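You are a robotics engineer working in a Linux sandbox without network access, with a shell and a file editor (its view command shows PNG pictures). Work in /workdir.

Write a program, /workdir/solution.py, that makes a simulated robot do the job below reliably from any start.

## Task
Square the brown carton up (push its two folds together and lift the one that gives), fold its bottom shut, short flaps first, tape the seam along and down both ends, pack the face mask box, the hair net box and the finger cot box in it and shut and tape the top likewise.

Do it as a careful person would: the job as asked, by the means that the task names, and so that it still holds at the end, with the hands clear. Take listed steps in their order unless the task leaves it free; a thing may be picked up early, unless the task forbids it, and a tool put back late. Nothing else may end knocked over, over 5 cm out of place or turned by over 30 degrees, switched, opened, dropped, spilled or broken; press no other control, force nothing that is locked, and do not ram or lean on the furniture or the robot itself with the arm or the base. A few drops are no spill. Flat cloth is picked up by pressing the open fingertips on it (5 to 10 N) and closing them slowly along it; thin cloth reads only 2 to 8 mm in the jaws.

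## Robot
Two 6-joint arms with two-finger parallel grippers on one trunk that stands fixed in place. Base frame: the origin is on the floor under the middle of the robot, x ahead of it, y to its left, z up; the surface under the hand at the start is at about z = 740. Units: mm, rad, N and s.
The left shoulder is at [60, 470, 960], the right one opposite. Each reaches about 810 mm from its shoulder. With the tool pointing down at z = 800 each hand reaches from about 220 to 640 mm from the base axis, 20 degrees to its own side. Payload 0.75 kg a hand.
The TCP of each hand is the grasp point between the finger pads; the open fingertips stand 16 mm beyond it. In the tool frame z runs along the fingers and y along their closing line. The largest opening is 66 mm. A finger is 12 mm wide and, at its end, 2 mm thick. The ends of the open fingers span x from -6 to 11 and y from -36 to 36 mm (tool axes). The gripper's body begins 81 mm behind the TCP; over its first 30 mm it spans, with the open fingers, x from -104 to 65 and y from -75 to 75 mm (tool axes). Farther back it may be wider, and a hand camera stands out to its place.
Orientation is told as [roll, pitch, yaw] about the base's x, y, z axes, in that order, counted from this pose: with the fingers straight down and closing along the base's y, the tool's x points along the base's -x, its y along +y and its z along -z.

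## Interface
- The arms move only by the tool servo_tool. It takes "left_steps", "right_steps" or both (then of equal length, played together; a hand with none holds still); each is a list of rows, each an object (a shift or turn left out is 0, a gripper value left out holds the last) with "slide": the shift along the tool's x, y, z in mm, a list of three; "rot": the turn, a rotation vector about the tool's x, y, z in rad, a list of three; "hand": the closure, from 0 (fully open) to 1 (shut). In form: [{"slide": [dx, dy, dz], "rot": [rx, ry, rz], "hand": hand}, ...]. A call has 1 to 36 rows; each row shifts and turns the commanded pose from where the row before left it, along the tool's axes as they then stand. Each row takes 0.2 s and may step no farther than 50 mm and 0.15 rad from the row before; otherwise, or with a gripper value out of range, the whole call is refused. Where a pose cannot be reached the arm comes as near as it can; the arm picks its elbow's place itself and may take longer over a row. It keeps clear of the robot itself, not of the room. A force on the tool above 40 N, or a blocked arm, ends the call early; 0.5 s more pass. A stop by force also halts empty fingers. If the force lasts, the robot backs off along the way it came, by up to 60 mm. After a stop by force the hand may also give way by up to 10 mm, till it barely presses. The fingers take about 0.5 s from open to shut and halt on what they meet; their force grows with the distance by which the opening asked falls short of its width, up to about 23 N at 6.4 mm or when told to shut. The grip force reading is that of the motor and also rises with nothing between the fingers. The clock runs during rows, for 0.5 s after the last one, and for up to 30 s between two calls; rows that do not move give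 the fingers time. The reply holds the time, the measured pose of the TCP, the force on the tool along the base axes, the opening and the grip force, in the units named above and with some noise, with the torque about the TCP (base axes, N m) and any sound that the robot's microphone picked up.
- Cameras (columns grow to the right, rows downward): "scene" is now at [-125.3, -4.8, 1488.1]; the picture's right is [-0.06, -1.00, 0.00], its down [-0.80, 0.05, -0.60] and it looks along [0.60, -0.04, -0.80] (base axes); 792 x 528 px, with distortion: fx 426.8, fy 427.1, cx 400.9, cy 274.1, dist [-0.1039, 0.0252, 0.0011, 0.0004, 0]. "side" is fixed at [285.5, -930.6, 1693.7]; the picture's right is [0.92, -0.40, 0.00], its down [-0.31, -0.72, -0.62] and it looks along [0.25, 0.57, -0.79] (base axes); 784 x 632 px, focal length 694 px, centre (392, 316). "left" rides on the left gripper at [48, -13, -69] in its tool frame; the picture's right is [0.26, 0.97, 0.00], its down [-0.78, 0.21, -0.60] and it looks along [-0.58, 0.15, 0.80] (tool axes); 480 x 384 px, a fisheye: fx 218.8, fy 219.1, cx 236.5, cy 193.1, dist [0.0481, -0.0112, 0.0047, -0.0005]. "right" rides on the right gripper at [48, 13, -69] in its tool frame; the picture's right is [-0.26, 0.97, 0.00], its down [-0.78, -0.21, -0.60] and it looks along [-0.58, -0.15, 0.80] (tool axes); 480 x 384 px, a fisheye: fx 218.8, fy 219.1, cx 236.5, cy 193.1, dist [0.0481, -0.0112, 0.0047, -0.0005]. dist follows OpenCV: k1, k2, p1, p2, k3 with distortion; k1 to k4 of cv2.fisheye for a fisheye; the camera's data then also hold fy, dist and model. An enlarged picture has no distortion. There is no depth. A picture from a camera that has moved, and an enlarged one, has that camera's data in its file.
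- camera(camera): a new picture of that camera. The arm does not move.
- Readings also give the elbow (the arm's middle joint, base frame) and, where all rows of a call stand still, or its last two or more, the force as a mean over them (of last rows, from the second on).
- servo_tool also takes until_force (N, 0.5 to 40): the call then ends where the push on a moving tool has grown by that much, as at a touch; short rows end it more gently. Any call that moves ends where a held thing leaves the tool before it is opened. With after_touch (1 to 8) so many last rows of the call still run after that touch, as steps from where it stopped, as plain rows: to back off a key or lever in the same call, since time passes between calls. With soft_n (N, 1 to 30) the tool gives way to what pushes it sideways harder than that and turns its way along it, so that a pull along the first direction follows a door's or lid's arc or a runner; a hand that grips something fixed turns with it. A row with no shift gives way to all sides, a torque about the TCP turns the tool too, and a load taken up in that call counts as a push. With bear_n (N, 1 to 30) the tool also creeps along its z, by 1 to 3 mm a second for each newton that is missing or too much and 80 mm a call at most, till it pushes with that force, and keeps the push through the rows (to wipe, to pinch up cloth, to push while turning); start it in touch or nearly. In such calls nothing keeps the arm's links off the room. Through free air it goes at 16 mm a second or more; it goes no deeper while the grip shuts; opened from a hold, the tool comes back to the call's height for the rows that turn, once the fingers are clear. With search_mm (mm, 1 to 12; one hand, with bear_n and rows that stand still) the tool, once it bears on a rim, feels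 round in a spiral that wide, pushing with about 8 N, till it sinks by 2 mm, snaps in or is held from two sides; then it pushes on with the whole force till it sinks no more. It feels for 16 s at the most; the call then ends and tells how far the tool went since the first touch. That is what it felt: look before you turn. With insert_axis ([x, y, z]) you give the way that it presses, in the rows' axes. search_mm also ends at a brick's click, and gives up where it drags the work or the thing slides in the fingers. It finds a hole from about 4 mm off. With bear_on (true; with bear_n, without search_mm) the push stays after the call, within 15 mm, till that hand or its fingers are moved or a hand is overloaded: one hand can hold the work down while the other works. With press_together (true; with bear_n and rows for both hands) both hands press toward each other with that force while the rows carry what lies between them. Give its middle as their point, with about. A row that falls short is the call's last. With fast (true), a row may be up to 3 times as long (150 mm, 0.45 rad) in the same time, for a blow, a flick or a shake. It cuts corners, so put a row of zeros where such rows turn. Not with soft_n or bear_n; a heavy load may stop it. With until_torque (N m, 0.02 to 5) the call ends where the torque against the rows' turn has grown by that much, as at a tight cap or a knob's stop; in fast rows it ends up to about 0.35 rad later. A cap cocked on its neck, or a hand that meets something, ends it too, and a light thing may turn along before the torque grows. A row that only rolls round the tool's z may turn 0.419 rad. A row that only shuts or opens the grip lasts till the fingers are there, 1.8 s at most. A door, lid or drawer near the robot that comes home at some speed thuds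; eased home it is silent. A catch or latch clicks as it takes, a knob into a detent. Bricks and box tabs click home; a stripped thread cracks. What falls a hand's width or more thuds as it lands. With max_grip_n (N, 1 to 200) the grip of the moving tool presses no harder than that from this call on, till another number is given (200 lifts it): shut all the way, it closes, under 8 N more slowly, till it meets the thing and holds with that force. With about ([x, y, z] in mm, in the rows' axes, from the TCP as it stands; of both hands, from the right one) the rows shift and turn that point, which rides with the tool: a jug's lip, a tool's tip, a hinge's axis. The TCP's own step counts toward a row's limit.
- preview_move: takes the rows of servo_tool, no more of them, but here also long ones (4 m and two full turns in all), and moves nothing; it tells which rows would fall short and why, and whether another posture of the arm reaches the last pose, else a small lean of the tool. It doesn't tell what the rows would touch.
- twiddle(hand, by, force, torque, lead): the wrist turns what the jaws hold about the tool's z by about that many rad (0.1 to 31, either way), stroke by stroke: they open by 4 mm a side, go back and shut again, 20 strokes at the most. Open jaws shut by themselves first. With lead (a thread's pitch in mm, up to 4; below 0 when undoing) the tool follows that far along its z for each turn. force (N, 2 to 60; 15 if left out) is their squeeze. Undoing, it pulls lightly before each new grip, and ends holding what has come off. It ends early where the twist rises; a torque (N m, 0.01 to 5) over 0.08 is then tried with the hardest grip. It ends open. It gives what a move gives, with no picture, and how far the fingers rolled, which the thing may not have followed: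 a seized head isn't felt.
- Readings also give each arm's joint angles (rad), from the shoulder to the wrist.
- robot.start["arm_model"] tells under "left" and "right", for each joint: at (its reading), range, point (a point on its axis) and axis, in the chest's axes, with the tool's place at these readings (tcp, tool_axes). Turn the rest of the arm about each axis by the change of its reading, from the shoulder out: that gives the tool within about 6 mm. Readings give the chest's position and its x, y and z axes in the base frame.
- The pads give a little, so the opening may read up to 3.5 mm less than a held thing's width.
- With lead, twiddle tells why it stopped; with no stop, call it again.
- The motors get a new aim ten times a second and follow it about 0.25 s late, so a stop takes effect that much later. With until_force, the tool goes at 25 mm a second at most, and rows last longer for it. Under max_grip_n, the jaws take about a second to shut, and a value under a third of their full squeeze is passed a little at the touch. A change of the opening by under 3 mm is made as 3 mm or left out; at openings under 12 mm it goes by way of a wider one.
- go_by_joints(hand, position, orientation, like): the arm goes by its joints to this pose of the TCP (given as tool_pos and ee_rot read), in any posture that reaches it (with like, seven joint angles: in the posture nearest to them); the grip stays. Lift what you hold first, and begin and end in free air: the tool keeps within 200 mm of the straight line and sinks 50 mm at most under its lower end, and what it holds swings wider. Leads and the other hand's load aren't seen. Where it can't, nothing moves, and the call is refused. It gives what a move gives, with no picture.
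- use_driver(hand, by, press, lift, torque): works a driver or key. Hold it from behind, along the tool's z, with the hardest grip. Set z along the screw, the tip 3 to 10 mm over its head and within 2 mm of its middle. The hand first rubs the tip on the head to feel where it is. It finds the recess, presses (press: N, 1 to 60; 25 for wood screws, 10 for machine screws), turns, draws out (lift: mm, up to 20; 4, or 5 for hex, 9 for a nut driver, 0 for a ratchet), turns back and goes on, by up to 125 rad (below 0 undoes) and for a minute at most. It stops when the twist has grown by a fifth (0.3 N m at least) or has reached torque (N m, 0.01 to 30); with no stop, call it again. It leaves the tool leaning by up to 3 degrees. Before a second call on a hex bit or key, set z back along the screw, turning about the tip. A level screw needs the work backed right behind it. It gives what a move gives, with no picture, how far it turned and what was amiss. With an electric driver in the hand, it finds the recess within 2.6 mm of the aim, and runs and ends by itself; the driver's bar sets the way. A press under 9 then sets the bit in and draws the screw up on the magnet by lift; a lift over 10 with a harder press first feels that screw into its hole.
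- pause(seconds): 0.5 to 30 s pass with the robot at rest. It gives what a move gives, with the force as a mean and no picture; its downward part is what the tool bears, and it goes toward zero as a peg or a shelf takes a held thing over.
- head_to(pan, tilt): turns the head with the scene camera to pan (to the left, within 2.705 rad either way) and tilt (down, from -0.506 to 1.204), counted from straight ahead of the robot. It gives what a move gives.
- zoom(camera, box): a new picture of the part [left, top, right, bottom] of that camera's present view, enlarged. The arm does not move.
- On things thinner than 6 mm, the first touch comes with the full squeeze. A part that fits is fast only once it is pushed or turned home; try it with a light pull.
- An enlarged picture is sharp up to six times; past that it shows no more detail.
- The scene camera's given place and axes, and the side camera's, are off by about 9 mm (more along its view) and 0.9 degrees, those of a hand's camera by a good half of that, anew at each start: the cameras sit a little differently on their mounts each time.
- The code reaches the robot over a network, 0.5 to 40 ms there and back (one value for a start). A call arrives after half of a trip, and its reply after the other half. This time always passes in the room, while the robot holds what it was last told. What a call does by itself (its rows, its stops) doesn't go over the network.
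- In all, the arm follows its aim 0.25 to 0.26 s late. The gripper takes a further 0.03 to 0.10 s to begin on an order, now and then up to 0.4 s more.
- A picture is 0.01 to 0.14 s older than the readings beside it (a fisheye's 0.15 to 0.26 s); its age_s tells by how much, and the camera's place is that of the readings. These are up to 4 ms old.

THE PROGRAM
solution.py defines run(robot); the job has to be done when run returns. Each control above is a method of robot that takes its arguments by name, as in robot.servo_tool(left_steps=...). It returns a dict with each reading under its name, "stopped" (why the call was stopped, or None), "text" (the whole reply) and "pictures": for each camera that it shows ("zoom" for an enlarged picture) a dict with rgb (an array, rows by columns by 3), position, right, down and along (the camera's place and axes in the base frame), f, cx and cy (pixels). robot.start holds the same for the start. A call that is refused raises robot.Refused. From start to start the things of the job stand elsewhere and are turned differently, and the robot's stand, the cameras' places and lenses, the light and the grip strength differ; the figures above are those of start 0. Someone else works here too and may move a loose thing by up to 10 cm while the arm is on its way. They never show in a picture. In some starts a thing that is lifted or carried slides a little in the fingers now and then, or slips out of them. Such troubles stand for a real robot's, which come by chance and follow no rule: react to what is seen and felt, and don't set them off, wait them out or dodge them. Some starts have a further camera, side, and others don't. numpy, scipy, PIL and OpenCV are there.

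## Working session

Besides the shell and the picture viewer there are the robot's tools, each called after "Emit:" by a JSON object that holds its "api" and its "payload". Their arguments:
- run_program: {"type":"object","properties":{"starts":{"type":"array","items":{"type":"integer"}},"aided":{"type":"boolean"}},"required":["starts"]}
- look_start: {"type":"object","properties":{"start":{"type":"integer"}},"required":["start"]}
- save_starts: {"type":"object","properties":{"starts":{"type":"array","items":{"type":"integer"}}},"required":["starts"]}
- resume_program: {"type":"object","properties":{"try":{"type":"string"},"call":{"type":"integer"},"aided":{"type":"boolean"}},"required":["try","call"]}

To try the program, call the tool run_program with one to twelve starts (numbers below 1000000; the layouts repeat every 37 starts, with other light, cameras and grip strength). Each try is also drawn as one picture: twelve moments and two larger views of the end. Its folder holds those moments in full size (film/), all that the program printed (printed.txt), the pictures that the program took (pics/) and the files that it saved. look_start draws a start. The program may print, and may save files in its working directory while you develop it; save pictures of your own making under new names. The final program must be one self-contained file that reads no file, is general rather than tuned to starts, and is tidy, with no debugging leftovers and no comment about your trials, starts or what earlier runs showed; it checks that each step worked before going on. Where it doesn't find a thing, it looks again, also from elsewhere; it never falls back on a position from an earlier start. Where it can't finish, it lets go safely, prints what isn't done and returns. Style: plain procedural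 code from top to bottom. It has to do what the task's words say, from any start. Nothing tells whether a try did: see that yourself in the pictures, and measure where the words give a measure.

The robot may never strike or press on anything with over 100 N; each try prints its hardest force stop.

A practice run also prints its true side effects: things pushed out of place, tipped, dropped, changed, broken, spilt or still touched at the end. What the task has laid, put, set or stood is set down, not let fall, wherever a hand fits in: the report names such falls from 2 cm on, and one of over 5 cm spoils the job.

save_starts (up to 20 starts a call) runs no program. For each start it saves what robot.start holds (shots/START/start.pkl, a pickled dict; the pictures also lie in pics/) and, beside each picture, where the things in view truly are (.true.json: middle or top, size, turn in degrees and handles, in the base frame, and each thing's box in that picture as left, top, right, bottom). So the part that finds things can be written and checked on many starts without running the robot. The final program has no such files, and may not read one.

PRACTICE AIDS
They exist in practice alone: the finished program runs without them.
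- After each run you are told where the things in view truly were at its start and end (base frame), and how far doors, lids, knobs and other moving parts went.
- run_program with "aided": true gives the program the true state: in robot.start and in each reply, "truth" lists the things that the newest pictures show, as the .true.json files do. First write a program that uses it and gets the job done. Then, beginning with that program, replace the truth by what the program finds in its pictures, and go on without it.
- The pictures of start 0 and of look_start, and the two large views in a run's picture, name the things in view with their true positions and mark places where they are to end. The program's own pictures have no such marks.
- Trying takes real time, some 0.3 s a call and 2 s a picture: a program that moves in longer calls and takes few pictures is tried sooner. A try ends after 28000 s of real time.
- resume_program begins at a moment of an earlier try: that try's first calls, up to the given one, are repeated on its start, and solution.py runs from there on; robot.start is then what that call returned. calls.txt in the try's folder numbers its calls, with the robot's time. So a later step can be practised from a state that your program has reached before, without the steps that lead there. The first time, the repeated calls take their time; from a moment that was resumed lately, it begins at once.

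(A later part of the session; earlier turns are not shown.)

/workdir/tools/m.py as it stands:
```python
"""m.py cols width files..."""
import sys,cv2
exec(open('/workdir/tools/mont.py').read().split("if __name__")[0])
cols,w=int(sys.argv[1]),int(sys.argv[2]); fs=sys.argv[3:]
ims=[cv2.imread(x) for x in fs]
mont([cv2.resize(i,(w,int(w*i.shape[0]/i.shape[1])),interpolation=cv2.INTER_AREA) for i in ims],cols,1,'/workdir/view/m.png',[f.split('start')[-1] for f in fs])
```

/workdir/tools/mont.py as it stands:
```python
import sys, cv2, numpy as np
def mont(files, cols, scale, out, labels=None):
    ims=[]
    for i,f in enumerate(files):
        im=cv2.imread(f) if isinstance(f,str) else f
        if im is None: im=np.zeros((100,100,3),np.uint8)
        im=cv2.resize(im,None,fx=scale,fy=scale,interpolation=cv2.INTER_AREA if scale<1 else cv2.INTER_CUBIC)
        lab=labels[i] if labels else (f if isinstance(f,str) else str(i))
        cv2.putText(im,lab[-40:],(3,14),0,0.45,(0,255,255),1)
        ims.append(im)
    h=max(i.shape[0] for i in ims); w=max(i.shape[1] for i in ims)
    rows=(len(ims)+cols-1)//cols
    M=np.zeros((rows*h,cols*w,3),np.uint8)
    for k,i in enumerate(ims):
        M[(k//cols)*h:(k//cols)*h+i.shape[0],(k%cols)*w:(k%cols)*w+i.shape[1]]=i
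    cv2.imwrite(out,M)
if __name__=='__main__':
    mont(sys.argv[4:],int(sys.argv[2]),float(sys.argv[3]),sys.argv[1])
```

```bash
cd /workdir; ls -la --time-style=full-iso runs/085_start3 runs/085_start17 | cut -c25-; ls -la --time-style=full-iso runs/085_start3/pics | tail -5;  ls -la --time-style=full-iso runs/085_start17/pics | tail -5; cat runs/085_start3/printed.txt | head; head -40 runs/085_start5/notes.txt | cut -c1-220
```

```text
nt    4096 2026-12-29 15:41:36.420242431 +0000 .
nt    4096 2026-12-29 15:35:02.035956903 +0000 ..
nt    1977 1970-01-01 00:00:00.000000000 +0000 calls.txt
nt    4096 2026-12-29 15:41:36.395971316 +0000 film
nt 1194161 1970-01-01 00:00:00.000000000 +0000 film.png
nt  112176 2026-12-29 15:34:34.827768720 +0000 ov_008_carton.jpg
nt  110609 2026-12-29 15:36:10.861581686 +0000 ov_043_carton.jpg
nt  105074 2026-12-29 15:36:18.614014024 +0000 ov_045_tape.jpg
nt  106902 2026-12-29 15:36:20.868414659 +0000 ov_047_face.jpg
nt  112469 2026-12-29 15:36:22.913021518 +0000 ov_049_hair.jpg
nt  103129 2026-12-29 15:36:25.018130772 +0000 ov_051_finger.jpg
nt  119782 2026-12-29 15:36:26.027132092 +0000 ov_052_tray.jpg
nt  112080 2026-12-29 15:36:29.780317048 +0000 ov_055_carton.jpg
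nt  118946 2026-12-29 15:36:43.641480092 +0000 ov_058_carton.jpg
nt  108734 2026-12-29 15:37:06.999961470 +0000 ov_067_carton.jpg
nt  108476 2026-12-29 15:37:15.732068229 +0000 ov_069_carton.jpg
nt  108932 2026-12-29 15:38:51.256966526 +0000 ov_103_carton.jpg
nt  103547 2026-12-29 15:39:11.443966018 +0000 ov_105_tape.jpg
nt    4096 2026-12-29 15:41:14.289473160 +0000 pics
nt       0 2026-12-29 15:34:22.381389882 +0000 printed.txt
nt   99594 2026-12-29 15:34:22.054950481 +0000 solution.py



nt    4096 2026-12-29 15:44:28.083977591 +0000 .
nt    4096 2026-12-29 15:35:02.035956903 +0000 ..
nt    2321 1970-01-01 00:00:00.000000000 +0000 calls.txt
nt    4096 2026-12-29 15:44:28.067977591 +0000 film
nt 1150896 1970-01-01 00:00:00.000000000 +0000 film.png
nt   87410 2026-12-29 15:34:32.460713701 +0000 ov_008_carton.jpg
nt   87687 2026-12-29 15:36:05.720281852 +0000 ov_043_carton.jpg
nt   86811 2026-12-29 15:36:16.977756801 +0000 ov_045_tape.jpg
nt   96363 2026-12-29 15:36:19.298013163 +0000 ov_047_face.jpg
nt  109648 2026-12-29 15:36:21.332486862 +0000 ov_049_hair.jpg
nt   99977 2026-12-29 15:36:23.445265486 +0000 ov_051_finger.jpg
nt   95334 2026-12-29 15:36:24.492781423 +0000 ov_052_tray.jpg
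nt   86874 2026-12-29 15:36:27.123960013 +0000 ov_055_carton.jpg
nt   95859 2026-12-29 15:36:35.683960326 +0000 ov_058_carton.jpg
nt   92349 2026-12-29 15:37:02.068087044 +0000 ov_067_carton.jpg
nt  100436 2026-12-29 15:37:08.739961534 +0000 ov_070_carton.jpg
nt   93429 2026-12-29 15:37:15.751628138 +0000 ov_073_carton.jpg
nt   92605 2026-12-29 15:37:37.633080114 +0000 ov_083_carton.jpg
nt   92837 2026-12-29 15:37:40.957271946 +0000 ov_085_carton.jpg
nt   92746 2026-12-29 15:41:38.513737916 +0000 ov_121_carton.jpg
nt    4096 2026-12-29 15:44:03.495976693 +0000 pics
nt       0 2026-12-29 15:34:19.317790354 +0000 printed.txt
nt   99594 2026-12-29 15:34:19.014730072 +0000 solution.py
-rw-r--r-- 1 agent agent 524529 1970-01-01 00:00:00.000000000 +0000 148_zoom.png
-rw-r--r-- 1 agent agent    197 1970-01-01 00:00:00.000000000 +0000 149_zoom.json
-rw-r--r-- 1 agent agent 485169 1970-01-01 00:00:00.000000000 +0000 149_zoom.png
-rw-r--r-- 1 agent agent    199 1970-01-01 00:00:00.000000000 +0000 150_zoom.json
-rw-r--r-- 1 agent agent 464222 1970-01-01 00:00:00.000000000 +0000 150_zoom.png
-rw-r--r-- 1 agent agent 579999 1970-01-01 00:00:00.000000000 +0000 127_zoom.png
-rw-r--r-- 1 agent agent    200 1970-01-01 00:00:00.000000000 +0000 128_zoom.json
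-rw-r--r-- 1 agent agent 572665 1970-01-01 00:00:00.000000000 +0000 128_zoom.png
-rw-r--r-- 1 agent agent    199 1970-01-01 00:00:00.000000000 +0000 129_zoom.json
-rw-r--r-- 1 agent agent 574996 1970-01-01 00:00:00.000000000 +0000 129_zoom.png
0 MARK 0
8 SEEN carton wide [485 -338 74 5] bad0.40 d0.5 c[485 -332 749] yaw-108 sh2 B-/-0/-/0 T-/-/-/0
10 SEEN carton [485 -340 251 17] bad0.02 d0.5 c[485 -332 749] yaw-108 sh2 B-/-0/-/0 T-/-/-/0
44 SEEN carton [485 -340 251 17] bad0.02 d0.5 c[485 -332 749] yaw-108 sh2 B-/-0/-/0 T-/-/-/0
44 CAL 15 / 15 rms0.48 scene [-14.8 3.1 9.7 -0.1 -0.1 1.1] L [-0.8 0.2 -0.3 0.6 1.7 -0.1] R [0. 0.1 -0.9 0.9 1.2 2.2]
46 SEEN tape gun wide [492 -671 -1] bad0.21 d0.5 err[10. 6.]
48 SEEN face mask box wide [390 56 -87 4 0 0] bad0.03 d0.7 err[-2. 2.]
50 SEEN hair net box wide [478 61 -87 3 0 0] bad0.02 d0.8 err[-2. 3.]
52 SEEN finger cot box wide [564 66 93 4 0 0] bad0.03 d0.9 err[-2. 4.]
53 SEEN tray [474 62 -87] bad0.32 d0.8
54 PLAN work [365 -205 -65] cost0.01 [1 1 1]
56 SEEN carton [488 -328 253 0] bad0.03 d0.4 c[485 -332 749] yaw-108 sh2 B-/-0/-/0 T-/-/-/0
56 PLAN square [390 -270 -80 85] cost0.30 [1. 1. 0.4 1. 1. 0.5 1. 1. ]
59 SEEN carton [488 -328 253 0] bad0.03 d0.3 c[485 -332 747] yaw-108 sh2 B0/-0/0/0 T0/-/0/0
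68 SEEN carton [394 -271 251 0] bad0.03 d0.4 c[392 -275 748] yaw-109 sh2 B-/-0/-/0 T-/-/-/0
68 PLAN square [390 -270 -80 85] cost0.27 [1. 1. 0.4 1. 1. 0.5 1. 1. ]
72 SEEN carton [394 -271 251 0] bad0.03 d0.4 c[391 -275 747] yaw-109 sh2 B0/-0/0/0 T0/-/0/0
82 SEEN carton [395 -272 281 1] bad0.02 d0.4 c[392 -275 748] yaw-80 sh2 B-/0/-/0 T-/-/-/0
82 PLAN square [390 -270 -80 85] cost0.23 [1. 1. 0.4 1. 1. 0.5 1. 1. ]
84 SEEN carton [395 -272 281 1] bad0.02 d0.4 c[392 -275 748] yaw-80 sh2 B-/0/-/0 T-/-/-/0
117 SEEN carton [395 -272 281 1] bad0.02 d0.4 c[392 -275 749] yaw-80 sh2 B-/0/-/0 T-/0/-/0
117 CAL 30 / 30 rms0.54 scene [-15.8 5.2 15. 0. 0. 1. ] L [-0.8 0.1 -0.1 0.7 1.8 -0.1] R [0.2 0.2 -0.9 0.9 1.2 2.4]
119 SEEN tape gun [491 -671 -1] bad0.20 d0.6 err[9. 7.]
121 SEEN face mask box [389 60 -87 4 0 0] bad0.07 d0.6 err[-3. 6.]
123 SEEN hair net box [478 64 -87 4 0 0] bad0.03 d0.7 err[-2. 6.]
125 SEEN finger cot box [564 69 93 4 0 0] bad0.02 d0.9 err[-2. 7.]
126 SEEN tray [473 65 -87] bad0.37 d0.5
127 PLAN work [365 -205 -65] cost0.01 [1 1 1]
129 SEEN carton [394 -270 281 0] bad0.02 d0.4 c[392 -275 749] yaw-80 sh2 B-/0/-/0 T-/0/-/0
129 PLAN square [390 -270 -80 85] cost0.23 [1. 1. 0.5 1. 1. 0.5 1. 1. ]
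129 PLAN gun [500 -680 0] cost0.01 [1. 1. 1. 1.]
129 MARK 1
131 SEEN carton [394 -270 281 0] bad0.02 d0.4 c[392 -275 749] yaw-80 sh2 B-/0/-/0 T-/0/-/0
131 PLAN square [390 -270 -80 85] cost0.23 [1. 1. 0.5 1. 1. 0.5 1. 1. ]
133 SEEN carton [394 -270 281 0] bad0.02 d0.4 c[392 -275 749] yaw-80 sh2 B-/0/-/0 T-/0/-/0
137 SEEN carton [394 -270 281 0] bad0.01 d0.4 c[393 -275 747] yaw-80 sh2 B0/0/0/0 T0/0/0/0
140 touch 2.4 c[393 -275 747] yaw-80 sh2 B0/0/0/0 T0/0/0/0
148 pressed z8.9 c[392 -272 747] yaw-80 sh2 B0/0/0/0 T0/0/0/0 | l p[358 -60 756] e[1 -1 0] r0.4 F[-6 20 2] w0 | r p[426 -440 773] e[-3 1 -4] r0.6 F[3 -13 -2] w66
149 lifted c[391 -272 753] yaw-80 sh6 B0/0/0/0 T0/0/0/0 | l p[358 -60 756] e[1 -1 0] r0.4 F[-5 18 2] w0 | r p[425 -440 786] e[-3 1 -4] r0.8 F[3 -13 -3] w66
150 arc 20 3 c[391 -270 771] yaw-80 sh18 B0/0/0/0 T0/0/0/0 | l p[358 -61 756] e[1 -2 0] r0.6 F[0 4 -1] w0 | r p[425 -434 821] e[-2 -3 -6] r0.9 F[2 -8 -2] w66
```

```bash
cd /workdir; cat dev/s2.py dev/s3.py
```

```text
# ---------------------------------------------------------------- shutting one end

def on_flap(c, e, n, deg, r, off=0):
    """A point on the flap of the wall that faces n, folded in by deg: r from its crease and off above its middle plane."""
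    crease = c + n * 121.75 + Z * 47 if abs(n @ e) > 0.5 else c + n * 86.75 + Z * 51
    return crease + (Z * cos(deg) - n * sin(deg)) * r + (n * cos(deg) + Z * sin(deg)) * off


def swing_flap(hand, place, n, angles, newtons, most):
    """Pushes the flap of the wall that faces n through the angles, with more force where the hand lags behind."""
    for first, deg in zip(angles, angles[1:]):
        way = -n * cos(deg) - Z * sin(deg)
        go(hand, *[place(d) for d in np.linspace(first, deg, 3)], step=10, rest=1, push=way * newtons)
        for _ in range(4):
            behind = (aim(hand)[0] - pose(hand)[0]) @ way
            if behind < 5 or newtons >= most:
                break
            newtons = min(most, newtons + 0.25 * behind)
            go(hand, aim(hand), rest=1, push=way * newtons)
        newtons += 0.25 * min(behind, 0); note('swing %d %.1f lag %.0f' % (deg, newtons, behind))
        if behind > 15:
            raise Failed('a flap does not fold')


def caging(c, e, h, tilt=0, opening=3.5):
    """The right hand astride the back flap, its inner fingertip h above the crease."""
    a, M = np.cross(Z, e), turn(e, tilt)
    return in_line('right', on_flap(c, e, a, 0, 0) + e * 62 + M @ (Z * h - a * (opening / 2 - 1.75)), M @ -a)


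def fold_short_flaps(c, e, creased):
    """Folds both short flaps and leans the back flap over them. Ends with the right hand holding the back flap."""
    a = np.cross(Z, e)
    S['things']['carton'] = upright(c, e, (126, 90, 137))

    def right(deg, off):
        return tip(on_flap(c, e, e, deg, np.interp(deg, (0, 45), (62, 70)), off) - a * 52, turn(e, -22) @ lean(e, np.interp(deg, (0, 90), (30, 0))))

    def left(deg, off, across=-8):
        return reaching('left', on_flap(c, e, -e, deg, 56 + 8 * (across > 0), off) + a * across, 50)

    pinch = tip(on_flap(c, e, -a, 0, 61) - e * 60, lean(-e, 40))
    travel('left', backed(pinch, 70), grip=30)
    travel('right', shifted(right(0, 40), Z * 30), grip=0)
    go('left', backed(pinch, 40))
    settle('left')
    go('left', pinch, step=10, rest=1)
    jaws('left', 0, max_grip_n=200); note('pinched', ['left'])
    go('right', right(0, 15))
    swing_flap('right', lambda deg: right(deg, 5), e, (0, 20, 50, 80, 108), 4, 9)
    go('right', *[right(d, 8) for d in (85, 65, 45)], step=20, push=NOTHING)
    go('right', (vec(*right(45, 8)[0][:2], caging(c, e, 102)[0][2]), lean(e, 0)), caging(c, e, 102), grip=30)
    settle('right')
    go('right', caging(c, e, 58), step=12, rest=1)
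    jaws('right', 0, max_grip_n=200); note('back', ['right'])
    jaws('left', 40)
    go('left', backed(pinch, 80))
    if not creased:
        go('left', left(0, 45, 0), left(0, 30, 50), left(0, 15, 50), grip=0)
        swing_flap('left', lambda deg: left(deg, 5, 50), -e, (0, 20, 50, 78), 3.5, 9)
        go('left', *[left(d, 8, 50) for d in (60, 40, 25)], step=20, push=NOTHING)
    go('left', shifted(left(30, 25), Z * 30 * creased), grip=16)
    go('left', left(30, 10))
    go('left', *[left(d, 4) for d in np.linspace(40, 92, 7)], step=12, rest=2, push=-Z * 6); note('left', ['left'])
    go('right', caging(c, e, 58, 0, 24), grip=30, rest=2)
    go('right', caging(c, e, -6, 0, 24), step=8, rest=2, push=-Z * 4); note('cage', ['right'])
    go('right', *[caging(c, e, -6, t, 24) for t in np.linspace(7, 56, 8)], spin=0.07, rest=1, push=-Z * 6); note('tilt', ['right'])
    go('left', left(80, 8), left(80, 15), shifted(left(80, 15), Z * 20), step=10, push=NOTHING)
    go('left', shifted(left(80, 15), Z * 90 - e * 120)); note('off')


def fold_long_flaps(c, e):
    """Brings the back flap down, then the front flap. Ends with the left fingers pressing on both."""
    a = np.cross(Z, e)

    def nip(deg, out=0):
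        return tip(on_flap(c, e, a, deg, 62) - e * (101 + out), frame(e, x=a * sin(deg) - Z * cos(deg)))

    def leaving(r):
        return in_line('right', on_flap(c, e, a, 43, r, -4) + e * 62, turn(e, 36) @ -a)

    def press(deg, off):
        return tip(on_flap(c, e, a, deg, 54, off) + e * 5, lean(-a, 0))

    def front(deg, off):
        return reaching('left', on_flap(c + slid, e, -a, deg, np.interp(deg, (40, 90), (70, 62)), off) + a * 31 - e * 72, 50)

    travel('left', nip(43, 70), grip=44)
    go('left', nip(43, 35))
    settle('left')
    go('left', nip(43), step=10, rest=1)
    jaws('left', 0); note('nip', ['left'])
    go('right', leaving(10), step=8, spin=0.08, push=NOTHING, grip=40)
    go('right', leaving(60), leaving(120), step=15); note('out')
    go('left', *[nip(d) for d in (50, 60, 70, 78)], spin=0.08, rest=2); note('rolled', ['left'])
    S['things']['carton'] = upright(c, e, (126, 90, 80))
    S['things']['flap'] = upright(c - a * 87 + Z * 94, e, (120, 10, 46))
    travel('right', shifted(press(80, 10), Z * 70))
    go('right', press(80, 15))
    settle('right')
    go('right', press(80, 2), step=6, rest=1, push=-Z * 5); note('on', ['right'])
    jaws('left', 10)
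    go('left', nip(78, 40), step=10)
    go('right', press(90, 2), step=6, rest=1, push=-Z * 17); note('down', ['right'])
    slid = (pose('right')[0] - aim('right')[0]) * vec(1, 1, 0)
    go('left', nip(60, 80))
    travel('left', shifted(front(0, 28), Z * 30 - e * 100), grip=60)
    go('left', shifted(front(0, 28), Z * 30 - e * 75), front(0, 28))
    go('left', front(0, 6), step=10)
    swing_flap('left', lambda deg: front(deg, 2), -a, (0, 12, 30, 50, 70, 86), 6.5, 13)
    go('left', front(90, 2), rest=2, push=-Z * 16); note('straddle', ['left'])
    go('right', shifted(press(90, 2), Z * 60), step=10, push=NOTHING); note('away')
    del S['things']['flap']
    S['things']['carton'] = upright(vec(*c[:2], TABLE), e, (126, 90, c[2] + 55 - TABLE))

# ---------------------------------------------------------------- the tape gun

ROLLER, BALANCE, PIVOT, SPOT = vec(105, -57, 0), vec(-60, -12, 0), vec(0, 0, 8), vec(-110, -27, 1)
HANGING = vec(-128, -27, 1, -44, 0, 0)
GUN = vec(*[(29 * cos(d), 29 * sin(d), 0, 32) for d in range(0, 360, 60)], (60, -40, 0, 34), (105, -50, 0, 30), (-70, -27, 0, 19), (-170, -27, 0, 19))


def gun_in_hand(grip):
    """The gun's hub and axes in the tool's frame. A grip is the spot of the handle under the pads,
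    the fingers' angle to the handle, and two angles of play."""
    axes = lean(-X, 90 - grip[3]).T @ turn(Z, grip[4]) @ turn(X, grip[5])
    return PIVOT - axes @ grip[:3], axes


def hold_gun(grip):
    hub, axes = gun_in_hand(grip)
    S['grip'], S['load']['right'], S['point']['right'] = grip, (0.45, hub + axes @ BALANCE), hub + axes @ ROLLER
    S['held']['right'] = np.column_stack([hub + GUN[:, :3] @ axes.T, GUN[:, 3]])


def find_held_gun():
    """Measures how the gun sits in the right hand."""
    def placed(grip):
        hub, axes = gun_in_hand(grip)
        return p + R @ hub, R @ axes

    p, R = pose('right')
    pic, tried = look(around(gun_solids(*placed(S['grip'])), 50)), []
    for deg in (0, -12, 12, -26, 26):
        tried.append(fit(pic, gun_in(pic), lambda x: drawn(pic, gun_solids(*placed(x))), S['grip'] * (1, 0, 1, 1, 0, 0) + (0, -27, 0, deg, 0, 0),
                         (10, 4, 4, 6, 1.2, 2), (48, 24, 12, 6, 3), lambda x: drawn(pic, gun_covers(*placed(x)))))
        if tried[-1][2] < 0.4:
            break
    grip, _, bad = min(tried, key=lambda t: t[2]); gun_note(pic, grip, bad, placed)
    if bad > 0.6:
        raise Failed('the tape gun cannot be seen in the hand')
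    hold_gun(grip)


def over_gun(place, spot=SPOT, dip=0, deg=85, slid=0):
    """The hand's pose, with the fingers at deg to the handle, when the gun points down by dip and its nose has slid back on the table."""
    hub, axes = lying_gun(place)
    nose = vec(117, 0, -29)
    return tip(hub + axes @ (nose - X * slid + turn(Y, dip) @ (spot - nose)), lean(-axes[:, 0], 90 - deg - dip), PIVOT)


def raising(place):
    """The poses that raise the lying gun till it hangs nose down."""
    way = [over_gun(place, SPOT, dip, 85 - dip * 1.3, 1.2 * min(dip, 45)) for dip in (0, 15, 30, 45, 60, 75)]
    return way + [(way[-1][0] + Z * 50, R) for R in (way[-1][1], lean(-heading(place[2]), 52))]


def laying(place, grip):
    """The poses that stand the hanging gun on its nose and lower it on its side."""
    def at(dip, up=0):
        return shifted(over_gun(place, grip[:3], dip, np.interp(dip, (0, 72), (88, grip[3]))), Z * up)

    return [at(82, 80), at(72, 25)] + [at(dip) for dip in (72, 58, 45, 30, 15, 5)] + [at(0, -2)]


def gun_room(place):
    """Whether a place is on the table, and how far the gun would be from the other things there, as a merit."""
    hub, axes = lying_gun(place)
    yield 1 if on_table([hub + axes @ vec(*p, 0) for p in ((-110, -50), (0, -80), (120, -90), (60, 60))]) else -9
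    B = np.column_stack([hub + GUN[:, :3] @ axes.T, GUN[:, 3]])
    yield gap_to(B, [block for name, block in S['things'].items() if 'gun' not in name and name != 'table']) / 25


def gun_ground(place):
    """The place nearest to the given one where the arm is at ease in raising and laying the gun."""
    def cost(ground):
        return np.linalg.norm(place_change(place, ground) * (1, 1.3, 2.5)) / 500

    def merit(ground):
        yield from gun_room(ground)
        yield slack('right', raising(ground))[0] / 0.2
        yield slack('right', laying(ground, HANGING))[0] / 0.2

    grounds = [vec(*place) + (x, y, yaw) for x in range(-150, 181, 30) for y in range(-120, 121, 30) for yaw in range(-45, 46, 15)]
    ground = best_of(grounds, cost, merit); plan_note('ground', ground, cost, merit)
    return ground


def grip_gun():
    """Grips the handle of the lying gun lightly from above; returns where the gun lies."""
    def hover(hub, u):
        enter('right', [backed(over_gun(S['place']['tape gun']), mm) for mm in (90, 0)], grip=56, rest=2)

    for _ in range(3):
        hovering(find_gun(free=['right']), find_gun, hover, 'right', ['right'])
        place = S['place']['tape gun']
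        go('right', backed(over_gun(place), 45))
        settle('right')
        go('right', over_gun(place), step=10, rest=1)
        settle('right')
        jaws('right', 0, max_grip_n=8); note('gripped', ['right'])
        if 15 < width('right') < 28:
            for name in gun_blocks(place):
                del S['things'][name]
            S.setdefault('home', place)
            return place
        leave_gun(place)
    raise Failed('the tape gun was missed')


def slide_gun(start, goal, spot=SPOT):
    """Slides the gripped gun along the table."""
    change = place_change(start, goal)
    if np.abs(change).max() > 1:
        way = [shifted(over_gun(start + change * t, spot), Z * 3) for t in np.linspace(0, 1, 7)]
        go('right', *way, over_gun(goal, spot), step=12, spin=0.06, rest=2, grip=0, max_grip_n=200); note('slid', ['right'])


def leave_gun(place):
    jaws('right', 56)
    go('right', backed(aim('right'), 90), step=15)
    S['things'].update(gun_blocks(place))
    S['place']['tape gun'] = vec(*place)


def take_gun():
    """Lifts the gun by its handle so lightly that it swings nose down, then grips it hard."""
    place = grip_gun()
    ground = gun_ground(place)
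    slide_gun(place, ground)
    if np.abs(ground - place).max() > 1:
        leave_gun(ground)
        ground = grip_gun()
    hold_gun(vec(*SPOT, 40, 0, 0))
    go('right', *raising(ground)[1:-2], step=12)
    hold_gun(HANGING)
    go('right', *raising(ground)[-2:], step=12, spin=0.06, rest=2)
    jaws('right', 0, max_grip_n=200); note('hard', ['right'])
    find_held_gun()


def put_gun(place):
    """Lays the gun on its side and slides it to a place, again if a look shows that it doesn't lie there."""
    ground = gun_ground(place)
    enter('right', laying(ground, S['grip']), pace=0.06, rest=2)
    find_held_gun()
    way = laying(ground, S['grip'])
    go('right', *way[:2], step=20, spin=0.08)
    go('right', way[2], step=6); note('nose', ['right'])
    unload('right')
    go('right', *way[3:-1], step=12, spin=0.08)
    go('right', way[-1], step=5, rest=2); note('laid', ['right'])
    slide_gun(ground, place, S['grip'][:3])
    for _ in range(3):
        leave_gun(place)
        park('right')
        find_gun()
        if np.linalg.norm(place_change(S['place']['tape gun'], place) * (1, 1, 2)) < 25:
            return
        slide_gun(grip_gun(), place)
    leave_gun(place)


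# ---------------------------------------------------------------- taping

def gun_at(c, e, s, h, dip):
    """The right hand's pose with the roller s along the seam and h above it, the handle leaning ahead by dip."""
    u, w = -Z * cos(dip) - e * sin(dip), np.cross(Z, e)
    G = np.column_stack([u, np.cross(w, u), w])
    hub, axes = gun_in_hand(S['grip'])
    return c + e * s + w * (S['aside'] - 4 * cos(dip)) + Z * (52.75 + h) - G @ (ROLLER + axes.T @ hub), G @ axes.T


def carry_gun(c, e, *stations, step=25):
    go('right', *[gun_at(c, e, *s) for s in stations], step=step, spin=0.08, rest=2)


def stroke(c, e, start, end, dip, push, rips):
    """Rolls tape from start to end; again, harder and a little to either side, until it is heard to rip off the roll."""
    way, off, aside = unit(end - start), -unit(vec(push @ e, push[2])) * 24, S['aside']
    for more, shift in ((1, 0), (1.2, -8), (1.2, 8), (1.4, 0), (1.3, -20), (1.3, 20)):
        S['aside'], S['heard'] = np.clip(aside + shift, -22, 22), []
        go('right', gun_at(c, e, *(start + off), dip), step=12, rest=1)
        settle('right', within=3); gnote(c, e, start + off)
        go('right', gun_at(c, e, *start, dip), step=6, rest=2, push=push * more); gnote(c, e, start)
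        go('right', gun_at(c, e, *end, dip), step=4, rest=1)
        last = end + way * np.clip(lag('right') @ (e * way[0] + Z * way[1]), 0, 20)
        go('right', gun_at(c, e, *last, dip), step=4, rest=1); gnote(c, e, end)
        laid = ' '.join(S['heard']).count('rip')
        go('right', gun_at(c, e, *(last + off), dip), step=8, push=NOTHING)
        if laid >= rips:
            return
    S['aside'] = aside
    raise Failed('the tape does not stick')


def brace(c, e):
    """Presses the left fingertips on the back flap, clear of the gun's way, so that the carton doesn't slide."""
    a = np.cross(Z, e)
    at = tip(c - e * 80 + a * 65 + Z * 55, lean(-e * cos(40) + a * sin(40), 52))
    travel('left', shifted(at, Z * 30), grip=24)
    settle('left')
    go('left', at, step=6, rest=2, push=-Z * 21); note('brace', ['left'])


def let_up():
    go('left', shifted(aim('left'), Z * 35), step=8, push=NOTHING)


def tack(c, e):
    """Joins the long flaps by a short strip, so that the left hand can leave the seam."""
    enter('right', [gun_at(c, e, *s) for s in ((200, 70, 25), (-35, 55, 45), (95, 4, 45))], pace=0.06)
    carry_gun(c, e, (-35, 55, 45))
    find_held_gun()
    stroke(c, e, vec(-40, 4), vec(85, 4), 45, -Z * 5, 3)
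    S['tacked'] = True


def lay_strip(c, e):
    """Lays one strip up the left wall, along the seam and down the right wall."""
    enter('right', [gun_at(c, e, *s) for s in ((60, 130, 30), (-100, 70, 0), (-165, -30, -8))], pace=0.06, rest=2)
    find_held_gun()
    let_up()
    brace(c, e)
    carry_gun(c, e, (-100, 70, 0), (-165, 45, -8), (-165, -34, -8), step=20)
    stroke(c, e, vec(-124, -33), vec(-124, 3), -8, e * 9.5, 2)
    carry_gun(c, e, (-155, 0, -8), (-150, 34, 0), step=12)
    stroke(c, e, vec(-104, 11), vec(118, 11), 10, -Z * 5, 6)
    carry_gun(c, e, (130, 42, 30), (145, 42, 84), step=20)
    find_held_gun()
    carry_gun(c, e, (160, 25, 84), step=12)
    stroke(c, e, vec(136, -2), vec(136, -42), 84, -e * 7, 2)
    carry_gun(c, e, (240, -10, 50), (260, 40, 20), step=20)
    let_up()


def tape_run(pic, start, along, across, length):
    """The share of a line on the carton on which the picture shows tape."""
    P = start + np.arange(6, length, 4)[:, None, None] * along + np.arange(-64, 65, 4)[:, None] * across
    colour = np.log(sampled(pic, pic['smooth'], P) + 5)
    middle, sides = np.median(colour[:, 13:20], 1), [np.median(colour[:, k:k + 5], 1) for k in (0, 28)]
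    unlike = np.min([np.linalg.norm(middle - side, axis=1) for side in sides], axis=0); tape_note(pic, P, unlike)
    return np.mean(unlike > 0.09)


def is_taped(z):
    """Looks whether tape lies along the seam and down both end walls."""
    park(*HANDS)
    c, e, _, _ = find_standing(z, [90] * 4)
    a, top = np.cross(Z, e), c + Z * 53
    runs = [tape_run(look(corners(upright(top, e, (130, 95, 5)))), top - e * 120, e, a, 236)]
    for h in HANDS:
        n = -e * SIDE[h]
        travel(h, tip(top + n * 225 + Z * 50, lean(n, 55)), grip=66, rest=3)
        runs.append(tape_run(hand_look(h), top + n * 123.5 - Z * 4, -Z, a, 46))
    return min(runs) > 0.89


def tape(z, rest):
    """Tapes the shut end, on which the left hand presses till it is tacked, and lays the gun down."""
    if not S['tacked']:
        go('left', aim('left'), rest=1, push=-Z * 16)
    if holding('right') and width('right') < 15:
        unload('right')
    if holding('right'):
        go('right', shifted(aim('right'), Z * 70), step=12, push=NOTHING)
        put_gun(S[rest])
    c, e, _, _ = find_standing(z, [90] * 4, free=['right'])
    S['things']['carton'], S['aside'] = upright(vec(*c[:2], TABLE), e, (126, 90, z + 55 - TABLE)), 0
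    take_gun()
    if not S['tacked']:
        tack(c, e)
    lay_strip(c, e)
    put_gun(S[rest])
    if not is_taped(z):
        raise Failed('the tape does not lie along the seam and down both ends')
```

```bash
cd /workdir; cat dev/s4.py
```

```text
# ---------------------------------------------------------------- turning over and packing

def flipping_rolls(hand):
    """The right hand rolls the carton either way round, while it spins on the left fingertips."""
    if hand == 'left':
        return [lambda e, t: lean(-e, 82)]
    return [lambda e, t, way=way: turn(e, way * 180 * (1 - t)) @ lean(e, 99 - 18 * t) for way in (-1, 1)]


def flipping_stations(c, e, c2, e2):
    return turning_stations(vec(*c[:2], BOTTOM_UP - 24), e, vec(*c2[:2], UPRIGHT + 24), e2, 915)


def gun_rest():
    """A place for the gun, its present one if that will do, where it is not in the way of turning the carton over."""
    def cost(place):
        return np.linalg.norm(place_change(S['place']['tape gun'], place) * (1, 1, 2)) / 1500

    def merit(place):
        yield from gun_room(place)
        S['things'].update(gun_blocks(place))
        yield best_roll('right', flipping_rolls('right'), flipping_stations(*S['work'], *S['work'])[::2])[0] / 0.7
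        yield min(slack('right', raising(place))[0], slack('right', laying(place, HANGING))[0]) / 0.2

    things = dict(S['things'])
    S['things']['carton'] = upright(S['work'][0] + Z * BOTTOM_UP, S['work'][1], (126, 90, 137))
    place = best_of([S['place']['tape gun']] + [vec(x, y, yaw) for x in range(400, 561, 20) for y in range(-680, -440, 20) for yaw in (0, 20)], cost, merit); plan_note('gun', place, cost, merit)
    S['things'] = things
    return place


def flip(c2, e2):
    """Turns the carton on its taped bottom."""
    park(*HANDS)
    c, e, _, _ = find_standing(BOTTOM_UP, [90] * 4)
    S['things']['carton'] = upright(vec(*c[:2], TABLE), e, (126, 90, 190))
    move([aim('left')], [aim('right')], grip={'left': 0, 'right': 60})
    turn_over({h: flipping_rolls(h) for h in HANDS}, flipping_stations(c, e, c2, e2))
    S['things']['carton'], S['place']['carton'] = upright(vec(*c2[:2], UPRIGHT), e2, (126, 90, 140)), vec(*c2[:2], azimuth(e2))


def size_of(name):
    return S['size'].get(name, BOXES[name])


def hold_box(hand, name, centre, axes):
    """Notes where a box is in a hand's own frame; axes has its length, width and height as columns."""
    p, R = pose(hand)
    centre = centre + axes[:, 1] * ((p - centre) @ axes[:, 1])
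    S['box'] = R.T @ (centre - p), R.T @ axes
    S['held'][hand] = np.array([np.r_[R.T @ (centre + axes[:, 0] * k * (BOXES[name][0] / 2 - 22) - p), 36] for k in (-1, 0, 1)])


def box_at(centre, axes):
    """The pose of the hand that has the box, for the box to be at a place."""
    R = axes @ S['box'][1].T
    return centre - R @ S['box'][0], R


def in_carton(p):
    c, axes, half = S['things']['carton']
    return bool((np.abs(axes @ (p - c)) < half)[:2].all())


def box_grips(name, b, d):
    """The ways to grip a box, the best first: its ease, the hand, the level direction that the hand leans to, and by how much.
    The left hand leans outward on one end and leaves the other end to the right hand, which alone reaches into the carton."""
    def worth(comfort, hand, n, tilt):
        return comfort / 50 + (min(comfort, 0.12) * 5 + tilt / 50 if hand == 'left' else min(comfort, 0.5) * 3.1)

    grips = [('right', n, 0) for n in (d, -d)] + [('left', n, tilt) for tilt in (52, 45, 35) for n in (d, -d) if not in_carton(b)]
    if in_carton(b):
        grips = [g for g in grips if g[1] @ (b - S['things']['carton'][0]) >= 0]
    eases = [ease(g[0], [shifted(on_box(name, b, *g), Z * up) for up in (70, 0)], 66, ('table', 'tray', name) + ('carton',) * in_carton(b))[0] for g in grips]; say('grips', np.round(eases, 1))
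    return [g for _, g in sorted(zip(eases, grips), key=lambda t: -worth(t[0], *t[1]))]


def on_box(name, b, hand, n, tilt):
    return b + n * (min(54 - tilt / 2, BOXES[name][0] / 2 - 17) if hand == 'left' else -28) + Z * 5, lean(n, tilt)


def grasp(hand, name):
    """Shuts a hand gently on a box; the opening tells which side of it is up."""
    jaws(hand, 0, max_grip_n=10); bnote('gripped', name, hand)
    if not BOXES[name][2] - 6 < width(hand) < BOXES[name][1] + 5:
        raise Failed('the %s box was missed' % name)
    S['size'][name] = BOXES[name][[0, 1, 2] if width(hand) + 1 > BOXES[name][1:].mean() else [0, 2, 1]]


def pick_box(name):
    def hover(b, d):
        grip[:] = next(g for g in box_grips(name, b, d) if g[0] == hand)
        enter(hand, [shifted(on_box(name, b, *grip), Z * up) for up in (height, 0)], grip=66, rest=3)

    grip, (b, d) = [], find_box(name)
    hand, height = box_grips(name, b, d)[0][0], 200 if in_carton(b) else 70
    b, d = hovering((b, d), lambda **options: find_box(name, **options), hover, hand)
    n, axes = d * np.sign(d @ grip[1]), S['things'][name][1].T
    at = on_box(name, b, hand, n, grip[2])
    go(hand, shifted(at, Z * (height - 25)))
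    settle(hand)
    go(hand, at, step=10, rest=1)
    settle(hand)
    grasp(hand, name)
    del S['things'][name]
    hold_box(hand, name, b, axes if n @ d > 0 else axes * (-1, -1, 1))
    go(hand, shifted(at, Z * (height + 10)), step=15); bnote('lifted', name, hand)


def find_held_box(name, hand, pic):
    """Measures where a box is that a hand holds; returns its middle and axes."""
    def placed(x):
        return p + R @ S['box'][0] + axes @ x[:3], axes @ rotm(np.radians(x[3:]))

    def draw(x):
        return drawn(pic, [corners(slab(placed(x)[0], placed(x)[1].T, size_of(name) / 2))])

    p, R = pose(hand)
    axes = R @ S['box'][1]
    x, _, bad = fit(pic, box_in(pic, name, p[2] + 15), draw, np.zeros(6), (10, 3, 5, 2, 7, 2), (24, 24, 12, 6, 3)); held_note(name, pic, draw(x), x, bad, placed(x)[0])
    return placed(x * (bad < 0.6))


def hand_over(name):
    """Shows the box to the right hand, which takes it by its free end."""
    def taking(back):
        return centre + axes @ vec(-27 - back, 0, 6 + back * 0.65), axes @ lean(X, 0)

    centre, axes = vec(390, 10, 950), turn(X, 18) @ level(Y)
    travel('left', box_at(centre, axes), pace=0.08)
    travel('right', (centre + axes @ vec(-72, 0, 88), axes @ turn(Y, -30) @ lean(X, 0)), grip=66)
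    settle('left')
    drive({'right': [S['q']['right']] * 2})
    centre, axes = find_held_box(name, 'left', hand_look('right'))
    go('right', taking(40))
    settle('right'); bnote('shown', name, 'left')
    go('right', taking(0), step=10, rest=1)
    settle('right')
    grasp('right', name)
    hold_box('right', name, centre, axes)
    unload('left')
    jaws('left', 66)
    go('left', backed(aim('left'), 110), step=20); bnote('taken', name, 'right')


def berth(name):
    """Where a box goes in the carton, along it and above its floor: the first one left, another on it if the flaps will shut, and one right."""
    taken = list(S['packed'].values())
    if not taken:
        return -52, 0
    first = size_of(next(iter(S['packed'])))[2]
    if not any(floor for _, floor in taken) and (first + size_of(name)[2] < 87 or len(taken) > 1):
        return -52, first
    return 63, 0


def stow(name, c, e):
    """Lowers the box in the right hand into the carton, lets go, and looks whether it lies there."""
    def at(s, z):
        return box_at(c + n * s + Z * (z + size_of(name)[2] / 2 - 45), level(n))

    along, floor = berth(name)
    n = e * np.sign(along)
    enter('right', [at(40, 215), at(abs(along), floor)], pace=0.08)
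    go('right', at(40, 130), step=15)
    settle('right'); bnote('over', name, 'right')
    go('right', at(40, 100), at(abs(along), 90), at(abs(along), floor + 12), step=10); bnote('in', name, 'right')
    go('right', at(abs(along), floor - 3), step=4, rest=1); bnote('down', name, 'right')
    jaws('right', 66)
    unload('right')
    S['place'][name + ' box'] = vec(*(c + e * along)[:2], azimuth(e))
    go('right', at(abs(along), floor + 45), at(40, 130), at(40, 200), step=15, rest=2); bnote('left', name, 'right')
    pic, top = hand_look('right'), c + e * along + Z * (floor + size_of(name)[2] - 45)
    share = sampled(pic, box_in(pic, name, top[2]), top + table_grid(range(-15, 16, 5), range(-15, 16, 5), 0)).mean(); held_note(name, pic, drawn(pic, [corners(upright(top, e, (15, 15, 1)))]), vec(share * 100), 0, top)
    if share < 0.3:
        raise Failed('the %s box is not seen in the carton' % name)
    S['packed'][name] = along, floor


def pack(name):
    """Takes a box from wherever it is, on the table or in a hand, and lays it in the carton."""
    for h in HANDS:
        if holding(h) and width(h) < 25:
            unload(h)
            S['fallen'].add(name)
    for h in HANDS[::-1]:
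        if not holding(h):
            if width(h) < 60:
                jaws(h, 66)
                go(h, backed(aim(h), 60), step=15)
            park(h)
    c, e, _, _ = find_standing(UPRIGHT, [0] * 4, free=[h for h in HANDS if not holding(h)])
    S['things']['carton'] = upright(c, e, (126, 90, 140))
    if not any(map(holding, HANDS)):
        pick_box(name)
    if holding('left'):
        hand_over(name)
    stow(name, c, e)
```

```bash
cd /workdir; cat runs/085_start12/notes.txt | cut -c1-200; ls runs/085_start12; grep -n "TAPE\|AGAIN\|MARK\|FAILED" runs/085_start10/notes.txt | cut -c1-200
```

```text
0 MARK 0
8 SEEN carton wide [558 -274 81 -12] bad0.28 d0.5 c[531 -280 748] yaw-102 sh2 B-/-0/-/0 T-/-/-/-
10 SEEN carton [559 -273 258 -11] bad0.17 d0.7 c[531 -280 748] yaw-102 sh2 B-/-0/-/0 T-/-/-/-
44 SEEN carton [559 -273 258 -11] bad0.15 d0.7 c[531 -280 748] yaw-102 sh2 B-/-0/-/0 T-/-/-/-
44 CAL 15 / 15 rms0.52 scene [-9.8 5.8 7.5 -0. 0.7 -1.4] L [0.5 0.4 -0.4 0.9 -3. 1.8] R [0.6 0.4 -0.7 -4.6 1. -1. ]
46 SEEN tape gun wide [556 -558 25] bad0.24 d0.5 err[-0. -4.]
48 SEEN face mask box wide [467 58 -71 3 0 0] bad0.02 d0.7 err[5. -7.]
50 SEEN hair net box wide [549 87 -71 4 0 0] bad0.02 d0.9 err[5. -8.]
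52 SEEN finger cot box wide [625 111 -43 4 0 0] bad0.87 d1.4 err[-0. -14.]
55 SEEN finger cot box left [628 112 -79 4 0 0] bad0.32 d4.1 err[3. -13.]
57 SEEN finger cot box right [625 95 0 4 0 0] bad1.00 d20.0 err[0. -30.]
FAILED the finger cot box cannot be seen
calls.txt
film
film.png
log.pkl
notes.txt
ov_008_carton.jpg
ov_010_carton.jpg
ov_044_carton.jpg
ov_046_tape.jpg
ov_048_face.jpg
ov_050_hair.jpg
ov_052_finger.jpg
ov_055_finger.jpg
ov_057_finger.jpg
pics
printed.txt
solution.py
1:0 MARK 0
31:133 MARK 1
49:170 MARK 2
59:196 MARK 3
83:269 MARK 4
132:359 TAPE 46 32 27 28 22 21 19 15 17 11 12 11 13 15 17 20 22 23 27 29 min 11
133:363 TAPE 52 53 52 52 48 47 46 43 43 42 min 42
134:365 TAPE 78 74 75 70 67 73 72 70 73 72 min 67
135:365 MARK 5
145:390 MARK 6
194:519 MARK 7
221:593 MARK 8
264:672 TAPE 35 28 27 25 17 17 8 14 9 8 11 12 13 17 14 18 19 18 23 26 min 7
265:676 TAPE 1 1 3 16 30 27 30 29 29 28 min 1
266:678 TAPE 66 68 65 65 66 66 66 58 65 61 min 58
267:678 AGAIN the tape does not lie along the seam and down both ends
306:763 TAPE 33 30 25 23 15 19 11 12 9 10 12 9 13 12 17 16 18 21 21 24 min 8
307:767 TAPE 1 2 3 15 31 30 30 28 32 31 min 1
308:769 TAPE 67 73 65 61 67 65 64 63 63 63 min 61
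309:769 AGAIN the tape does not lie along the seam and down both ends
348:850 TAPE 33 30 25 26 15 15 9 12 10 9 12 11 12 15 15 16 17 19 22 25 min 9
349:854 TAPE 1 2 5 18 27 28 27 28 27 27 min 1
350:856 TAPE 62 69 65 65 62 62 60 59 58 58 min 58
351:FAILED the tape does not lie along the seam and down both ends
```

```bash
cd /workdir; R=runs/085_start12; T=runs/085_start10; python3 tools/m.py 3 620 $R/ov_052_finger.jpg $R/ov_055_finger.jpg $R/ov_057_finger.jpg $T/ov_672_tape.jpg $T/ov_676_tape.jpg $T/ov_854_tape.jpg
```

```text
(no output)
```

View /workdir/view/m.png

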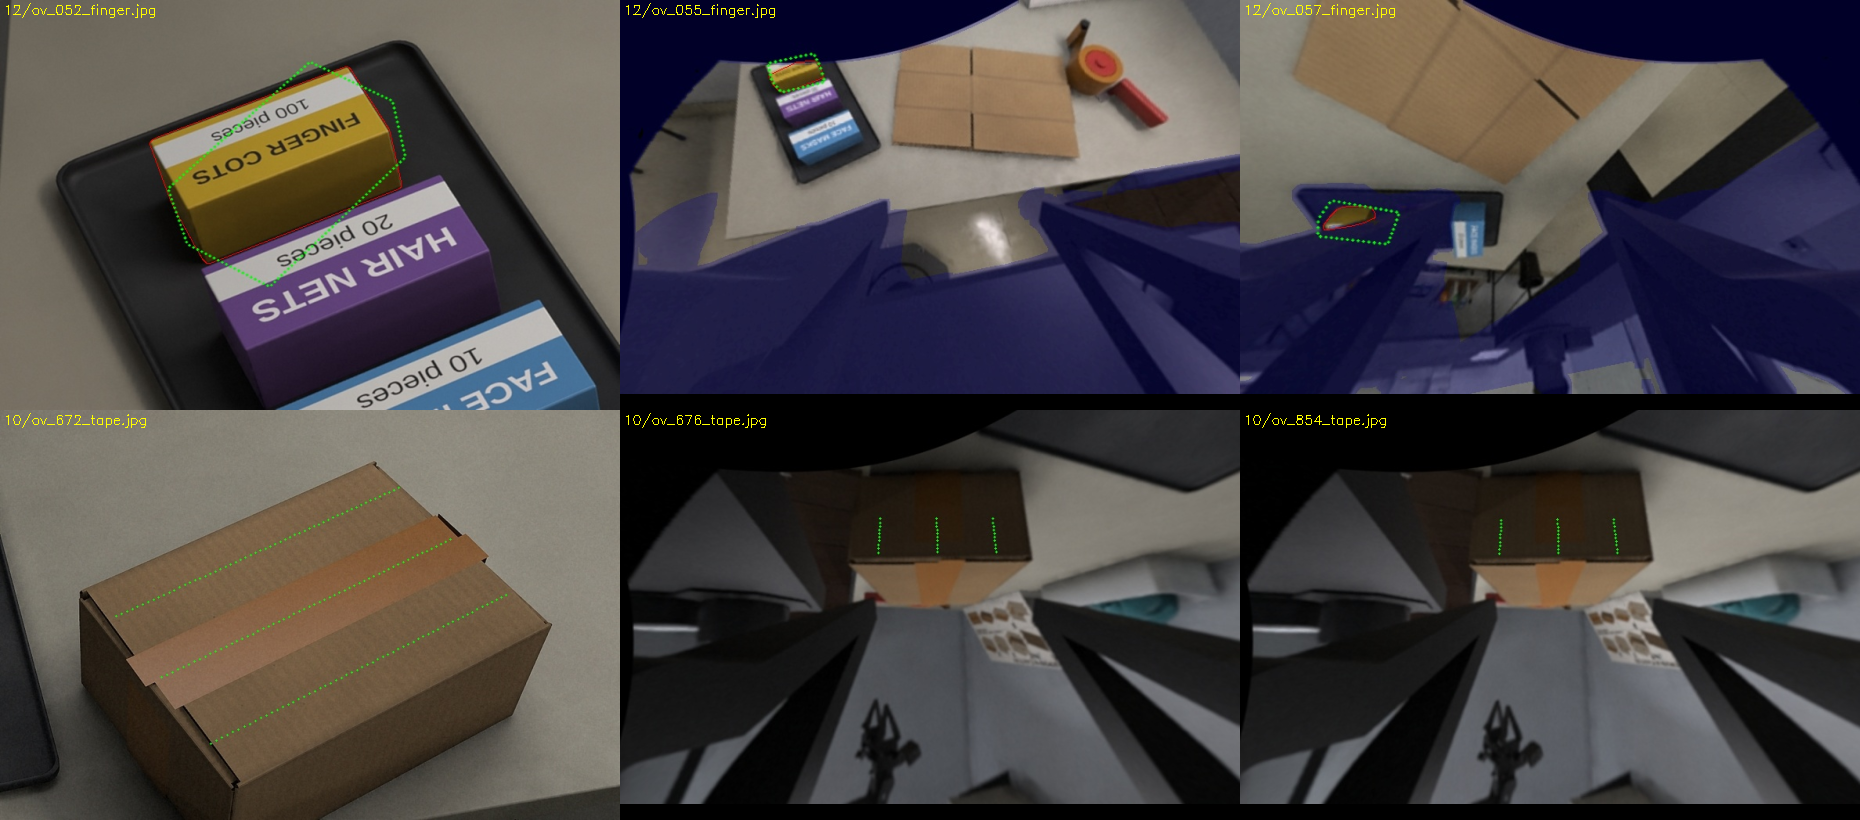

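```bash
cd /workdir; T=runs/085_start10; python3 - <<'E'
import cv2, numpy as np
T='runs/085_start10/'
out=[]
for n in ('363','676','854'):
    im=cv2.imread(T+'ov_%s_tape.jpg'%n)[40:240,230:490]
    im=cv2.resize(im,None,fx=2.4,fy=2.4,interpolation=cv2.INTER_CUBIC)
    out.append(np.clip((im/255.)**0.6*330-30,0,255).astype(np.uint8))
cv2.imwrite('view/m.png',np.hstack(out))
E
sed -n 221,266p $T/notes.txt | cut -c1-170
```

```text
593 MARK 8
596 SEEN carton [363 -238 -71 92 90 90 91 90] bad0.03 d0.4 c[363 -240 792] yaw-71 sh88 B90/90/90/90 T90/90/90/90
598 SEEN tape gun [468 -643 20] bad0.33 d0.5
600 SEEN tape gun right [468 -645 20] bad0.47 d0.8 err[0. 3.]
609 gripped c[362 -240 792] yaw-71 sh88 B90/-/90/90 T90/-/90/90 | r p[372 -706 776] e[0 2 -2] r0.3 F[1 -1 3] w22
609 PLAN ground [468 -645 20] cost0.00 [1 1 1 1]
612 hard c[362 -240 792] yaw-71 sh88 B90/-/90/90 T90/-/90/90 | r p[504 -661 1019] e[0 0 -5] r0.7 F[2 -1 -5] w22
613 GUN [-130 -28 -1 -45 0 0] bad0.35 true th-46 psi1 sp[-128 -24 -2] rollerr[1 1 0]
616 GUN [-127 -26 -1 -45 0 0] bad0.21 true th-46 psi0 sp[-124 -24 -2] rollerr[2 1 1]
618 -40 28 > -39 -2 28 th-46 psi0 c 2 -1
[rip]
619 -40 4 > -45 0 15 th-46 psi1 c 2 -1
[rip, rip, rip, rip, rip]
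[rip]
621 85 4 > 79 -2 15 th-45 psi3 c 2 -1
[snap]
624 GUN [-128 -26 -1 -45 0 0] bad0.30 true th-45 psi1 sp[-125 -24 -2] rollerr[3 0 0]
631 brace c[362 -240 792] yaw-71 sh88 B90/-/90/90 T90/-/90/90 | l p[401 -129 859] e[-1 1 0] r0.9 F[-1 1 21] w24
634 -148 -33 > -147 -6 -33 th-45 psi0 c 2 -1
[rip]
635 -124 -33 > -140 -10 -42 th-46 psi7 c 2 -1
[rip]
637 -124 3 > -139 -14 -5 th-47 psi9 c 2 -1
641 -104 35 > -106 -12 35 th-47 psi0 c 2 -1
[snap, rip]
642 -104 11 > -107 -8 15 th-47 psi1 c 2 -1
[rip, rip, rip, rip, rip]
[rip, rip, rip, rip]
645 118 11 > 114 -6 14 th-47 psi1 c 2 -1
648 GUN [-135 -25 -1 -47 0 0] bad0.21 true th-46 psi-0 sp[-128 -25 -1] rollerr[8 2 -3]
650 160 -2 > 166 0 2 th-47 psi0 c 2 -1
[rip]
651 136 -2 > 138 -1 -6 th-46 psi-1 c 1 -1
[rip]
653 136 -42 > 138 -1 -46 th-46 psi-1 c 1 -1
[snap]
656 PLAN ground [481 -632 23] cost0.07 [1 1 1 1]
658 GUN [-136 -26 0 -47 0 0] bad0.24 true th-47 psi-1 sp[-133 -24 -1] rollerr[3 6 -1]
660 nose c[362 -240 792] yaw-71 sh88 B90/-/90/90 T90/-/90/90 | r p[544 -635 994] e[-1 -3 1] r0.4 F[0 -1 -2] w22
662 laid c[362 -240 792] yaw-71 sh88 B90/-/90/90 T90/-/90/90 | r p[366 -713 779] e[0 -3 4] r0.9 F[-5 3 11] w22
663 slid c[362 -240 792] yaw-71 sh88 B90/-/90/90 T90/-/90/90 | r p[350 -685 778] e[1 -7 1] r0.6 F[0 -5 7] w22
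668 SEEN tape gun [467 -637 9] bad0.34 d0.4 err[2. 5.]
671 SEEN carton [363 -238 -71 92 90 90 90 90] bad0.09 d0.3 c[362 -240 792] yaw-71 sh88 B-/-/-/- T-/90/90/90
672 TAPE 35 28 27 25 17 17 8 14 9 8 11 12 13 17 14 18 19 18 23 26 min 7
676 TAPE 1 1 3 16 30 27 30 29 29 28 min 1
678 TAPE 66 68 65 65 66 66 66 58 65 61 min 58
```

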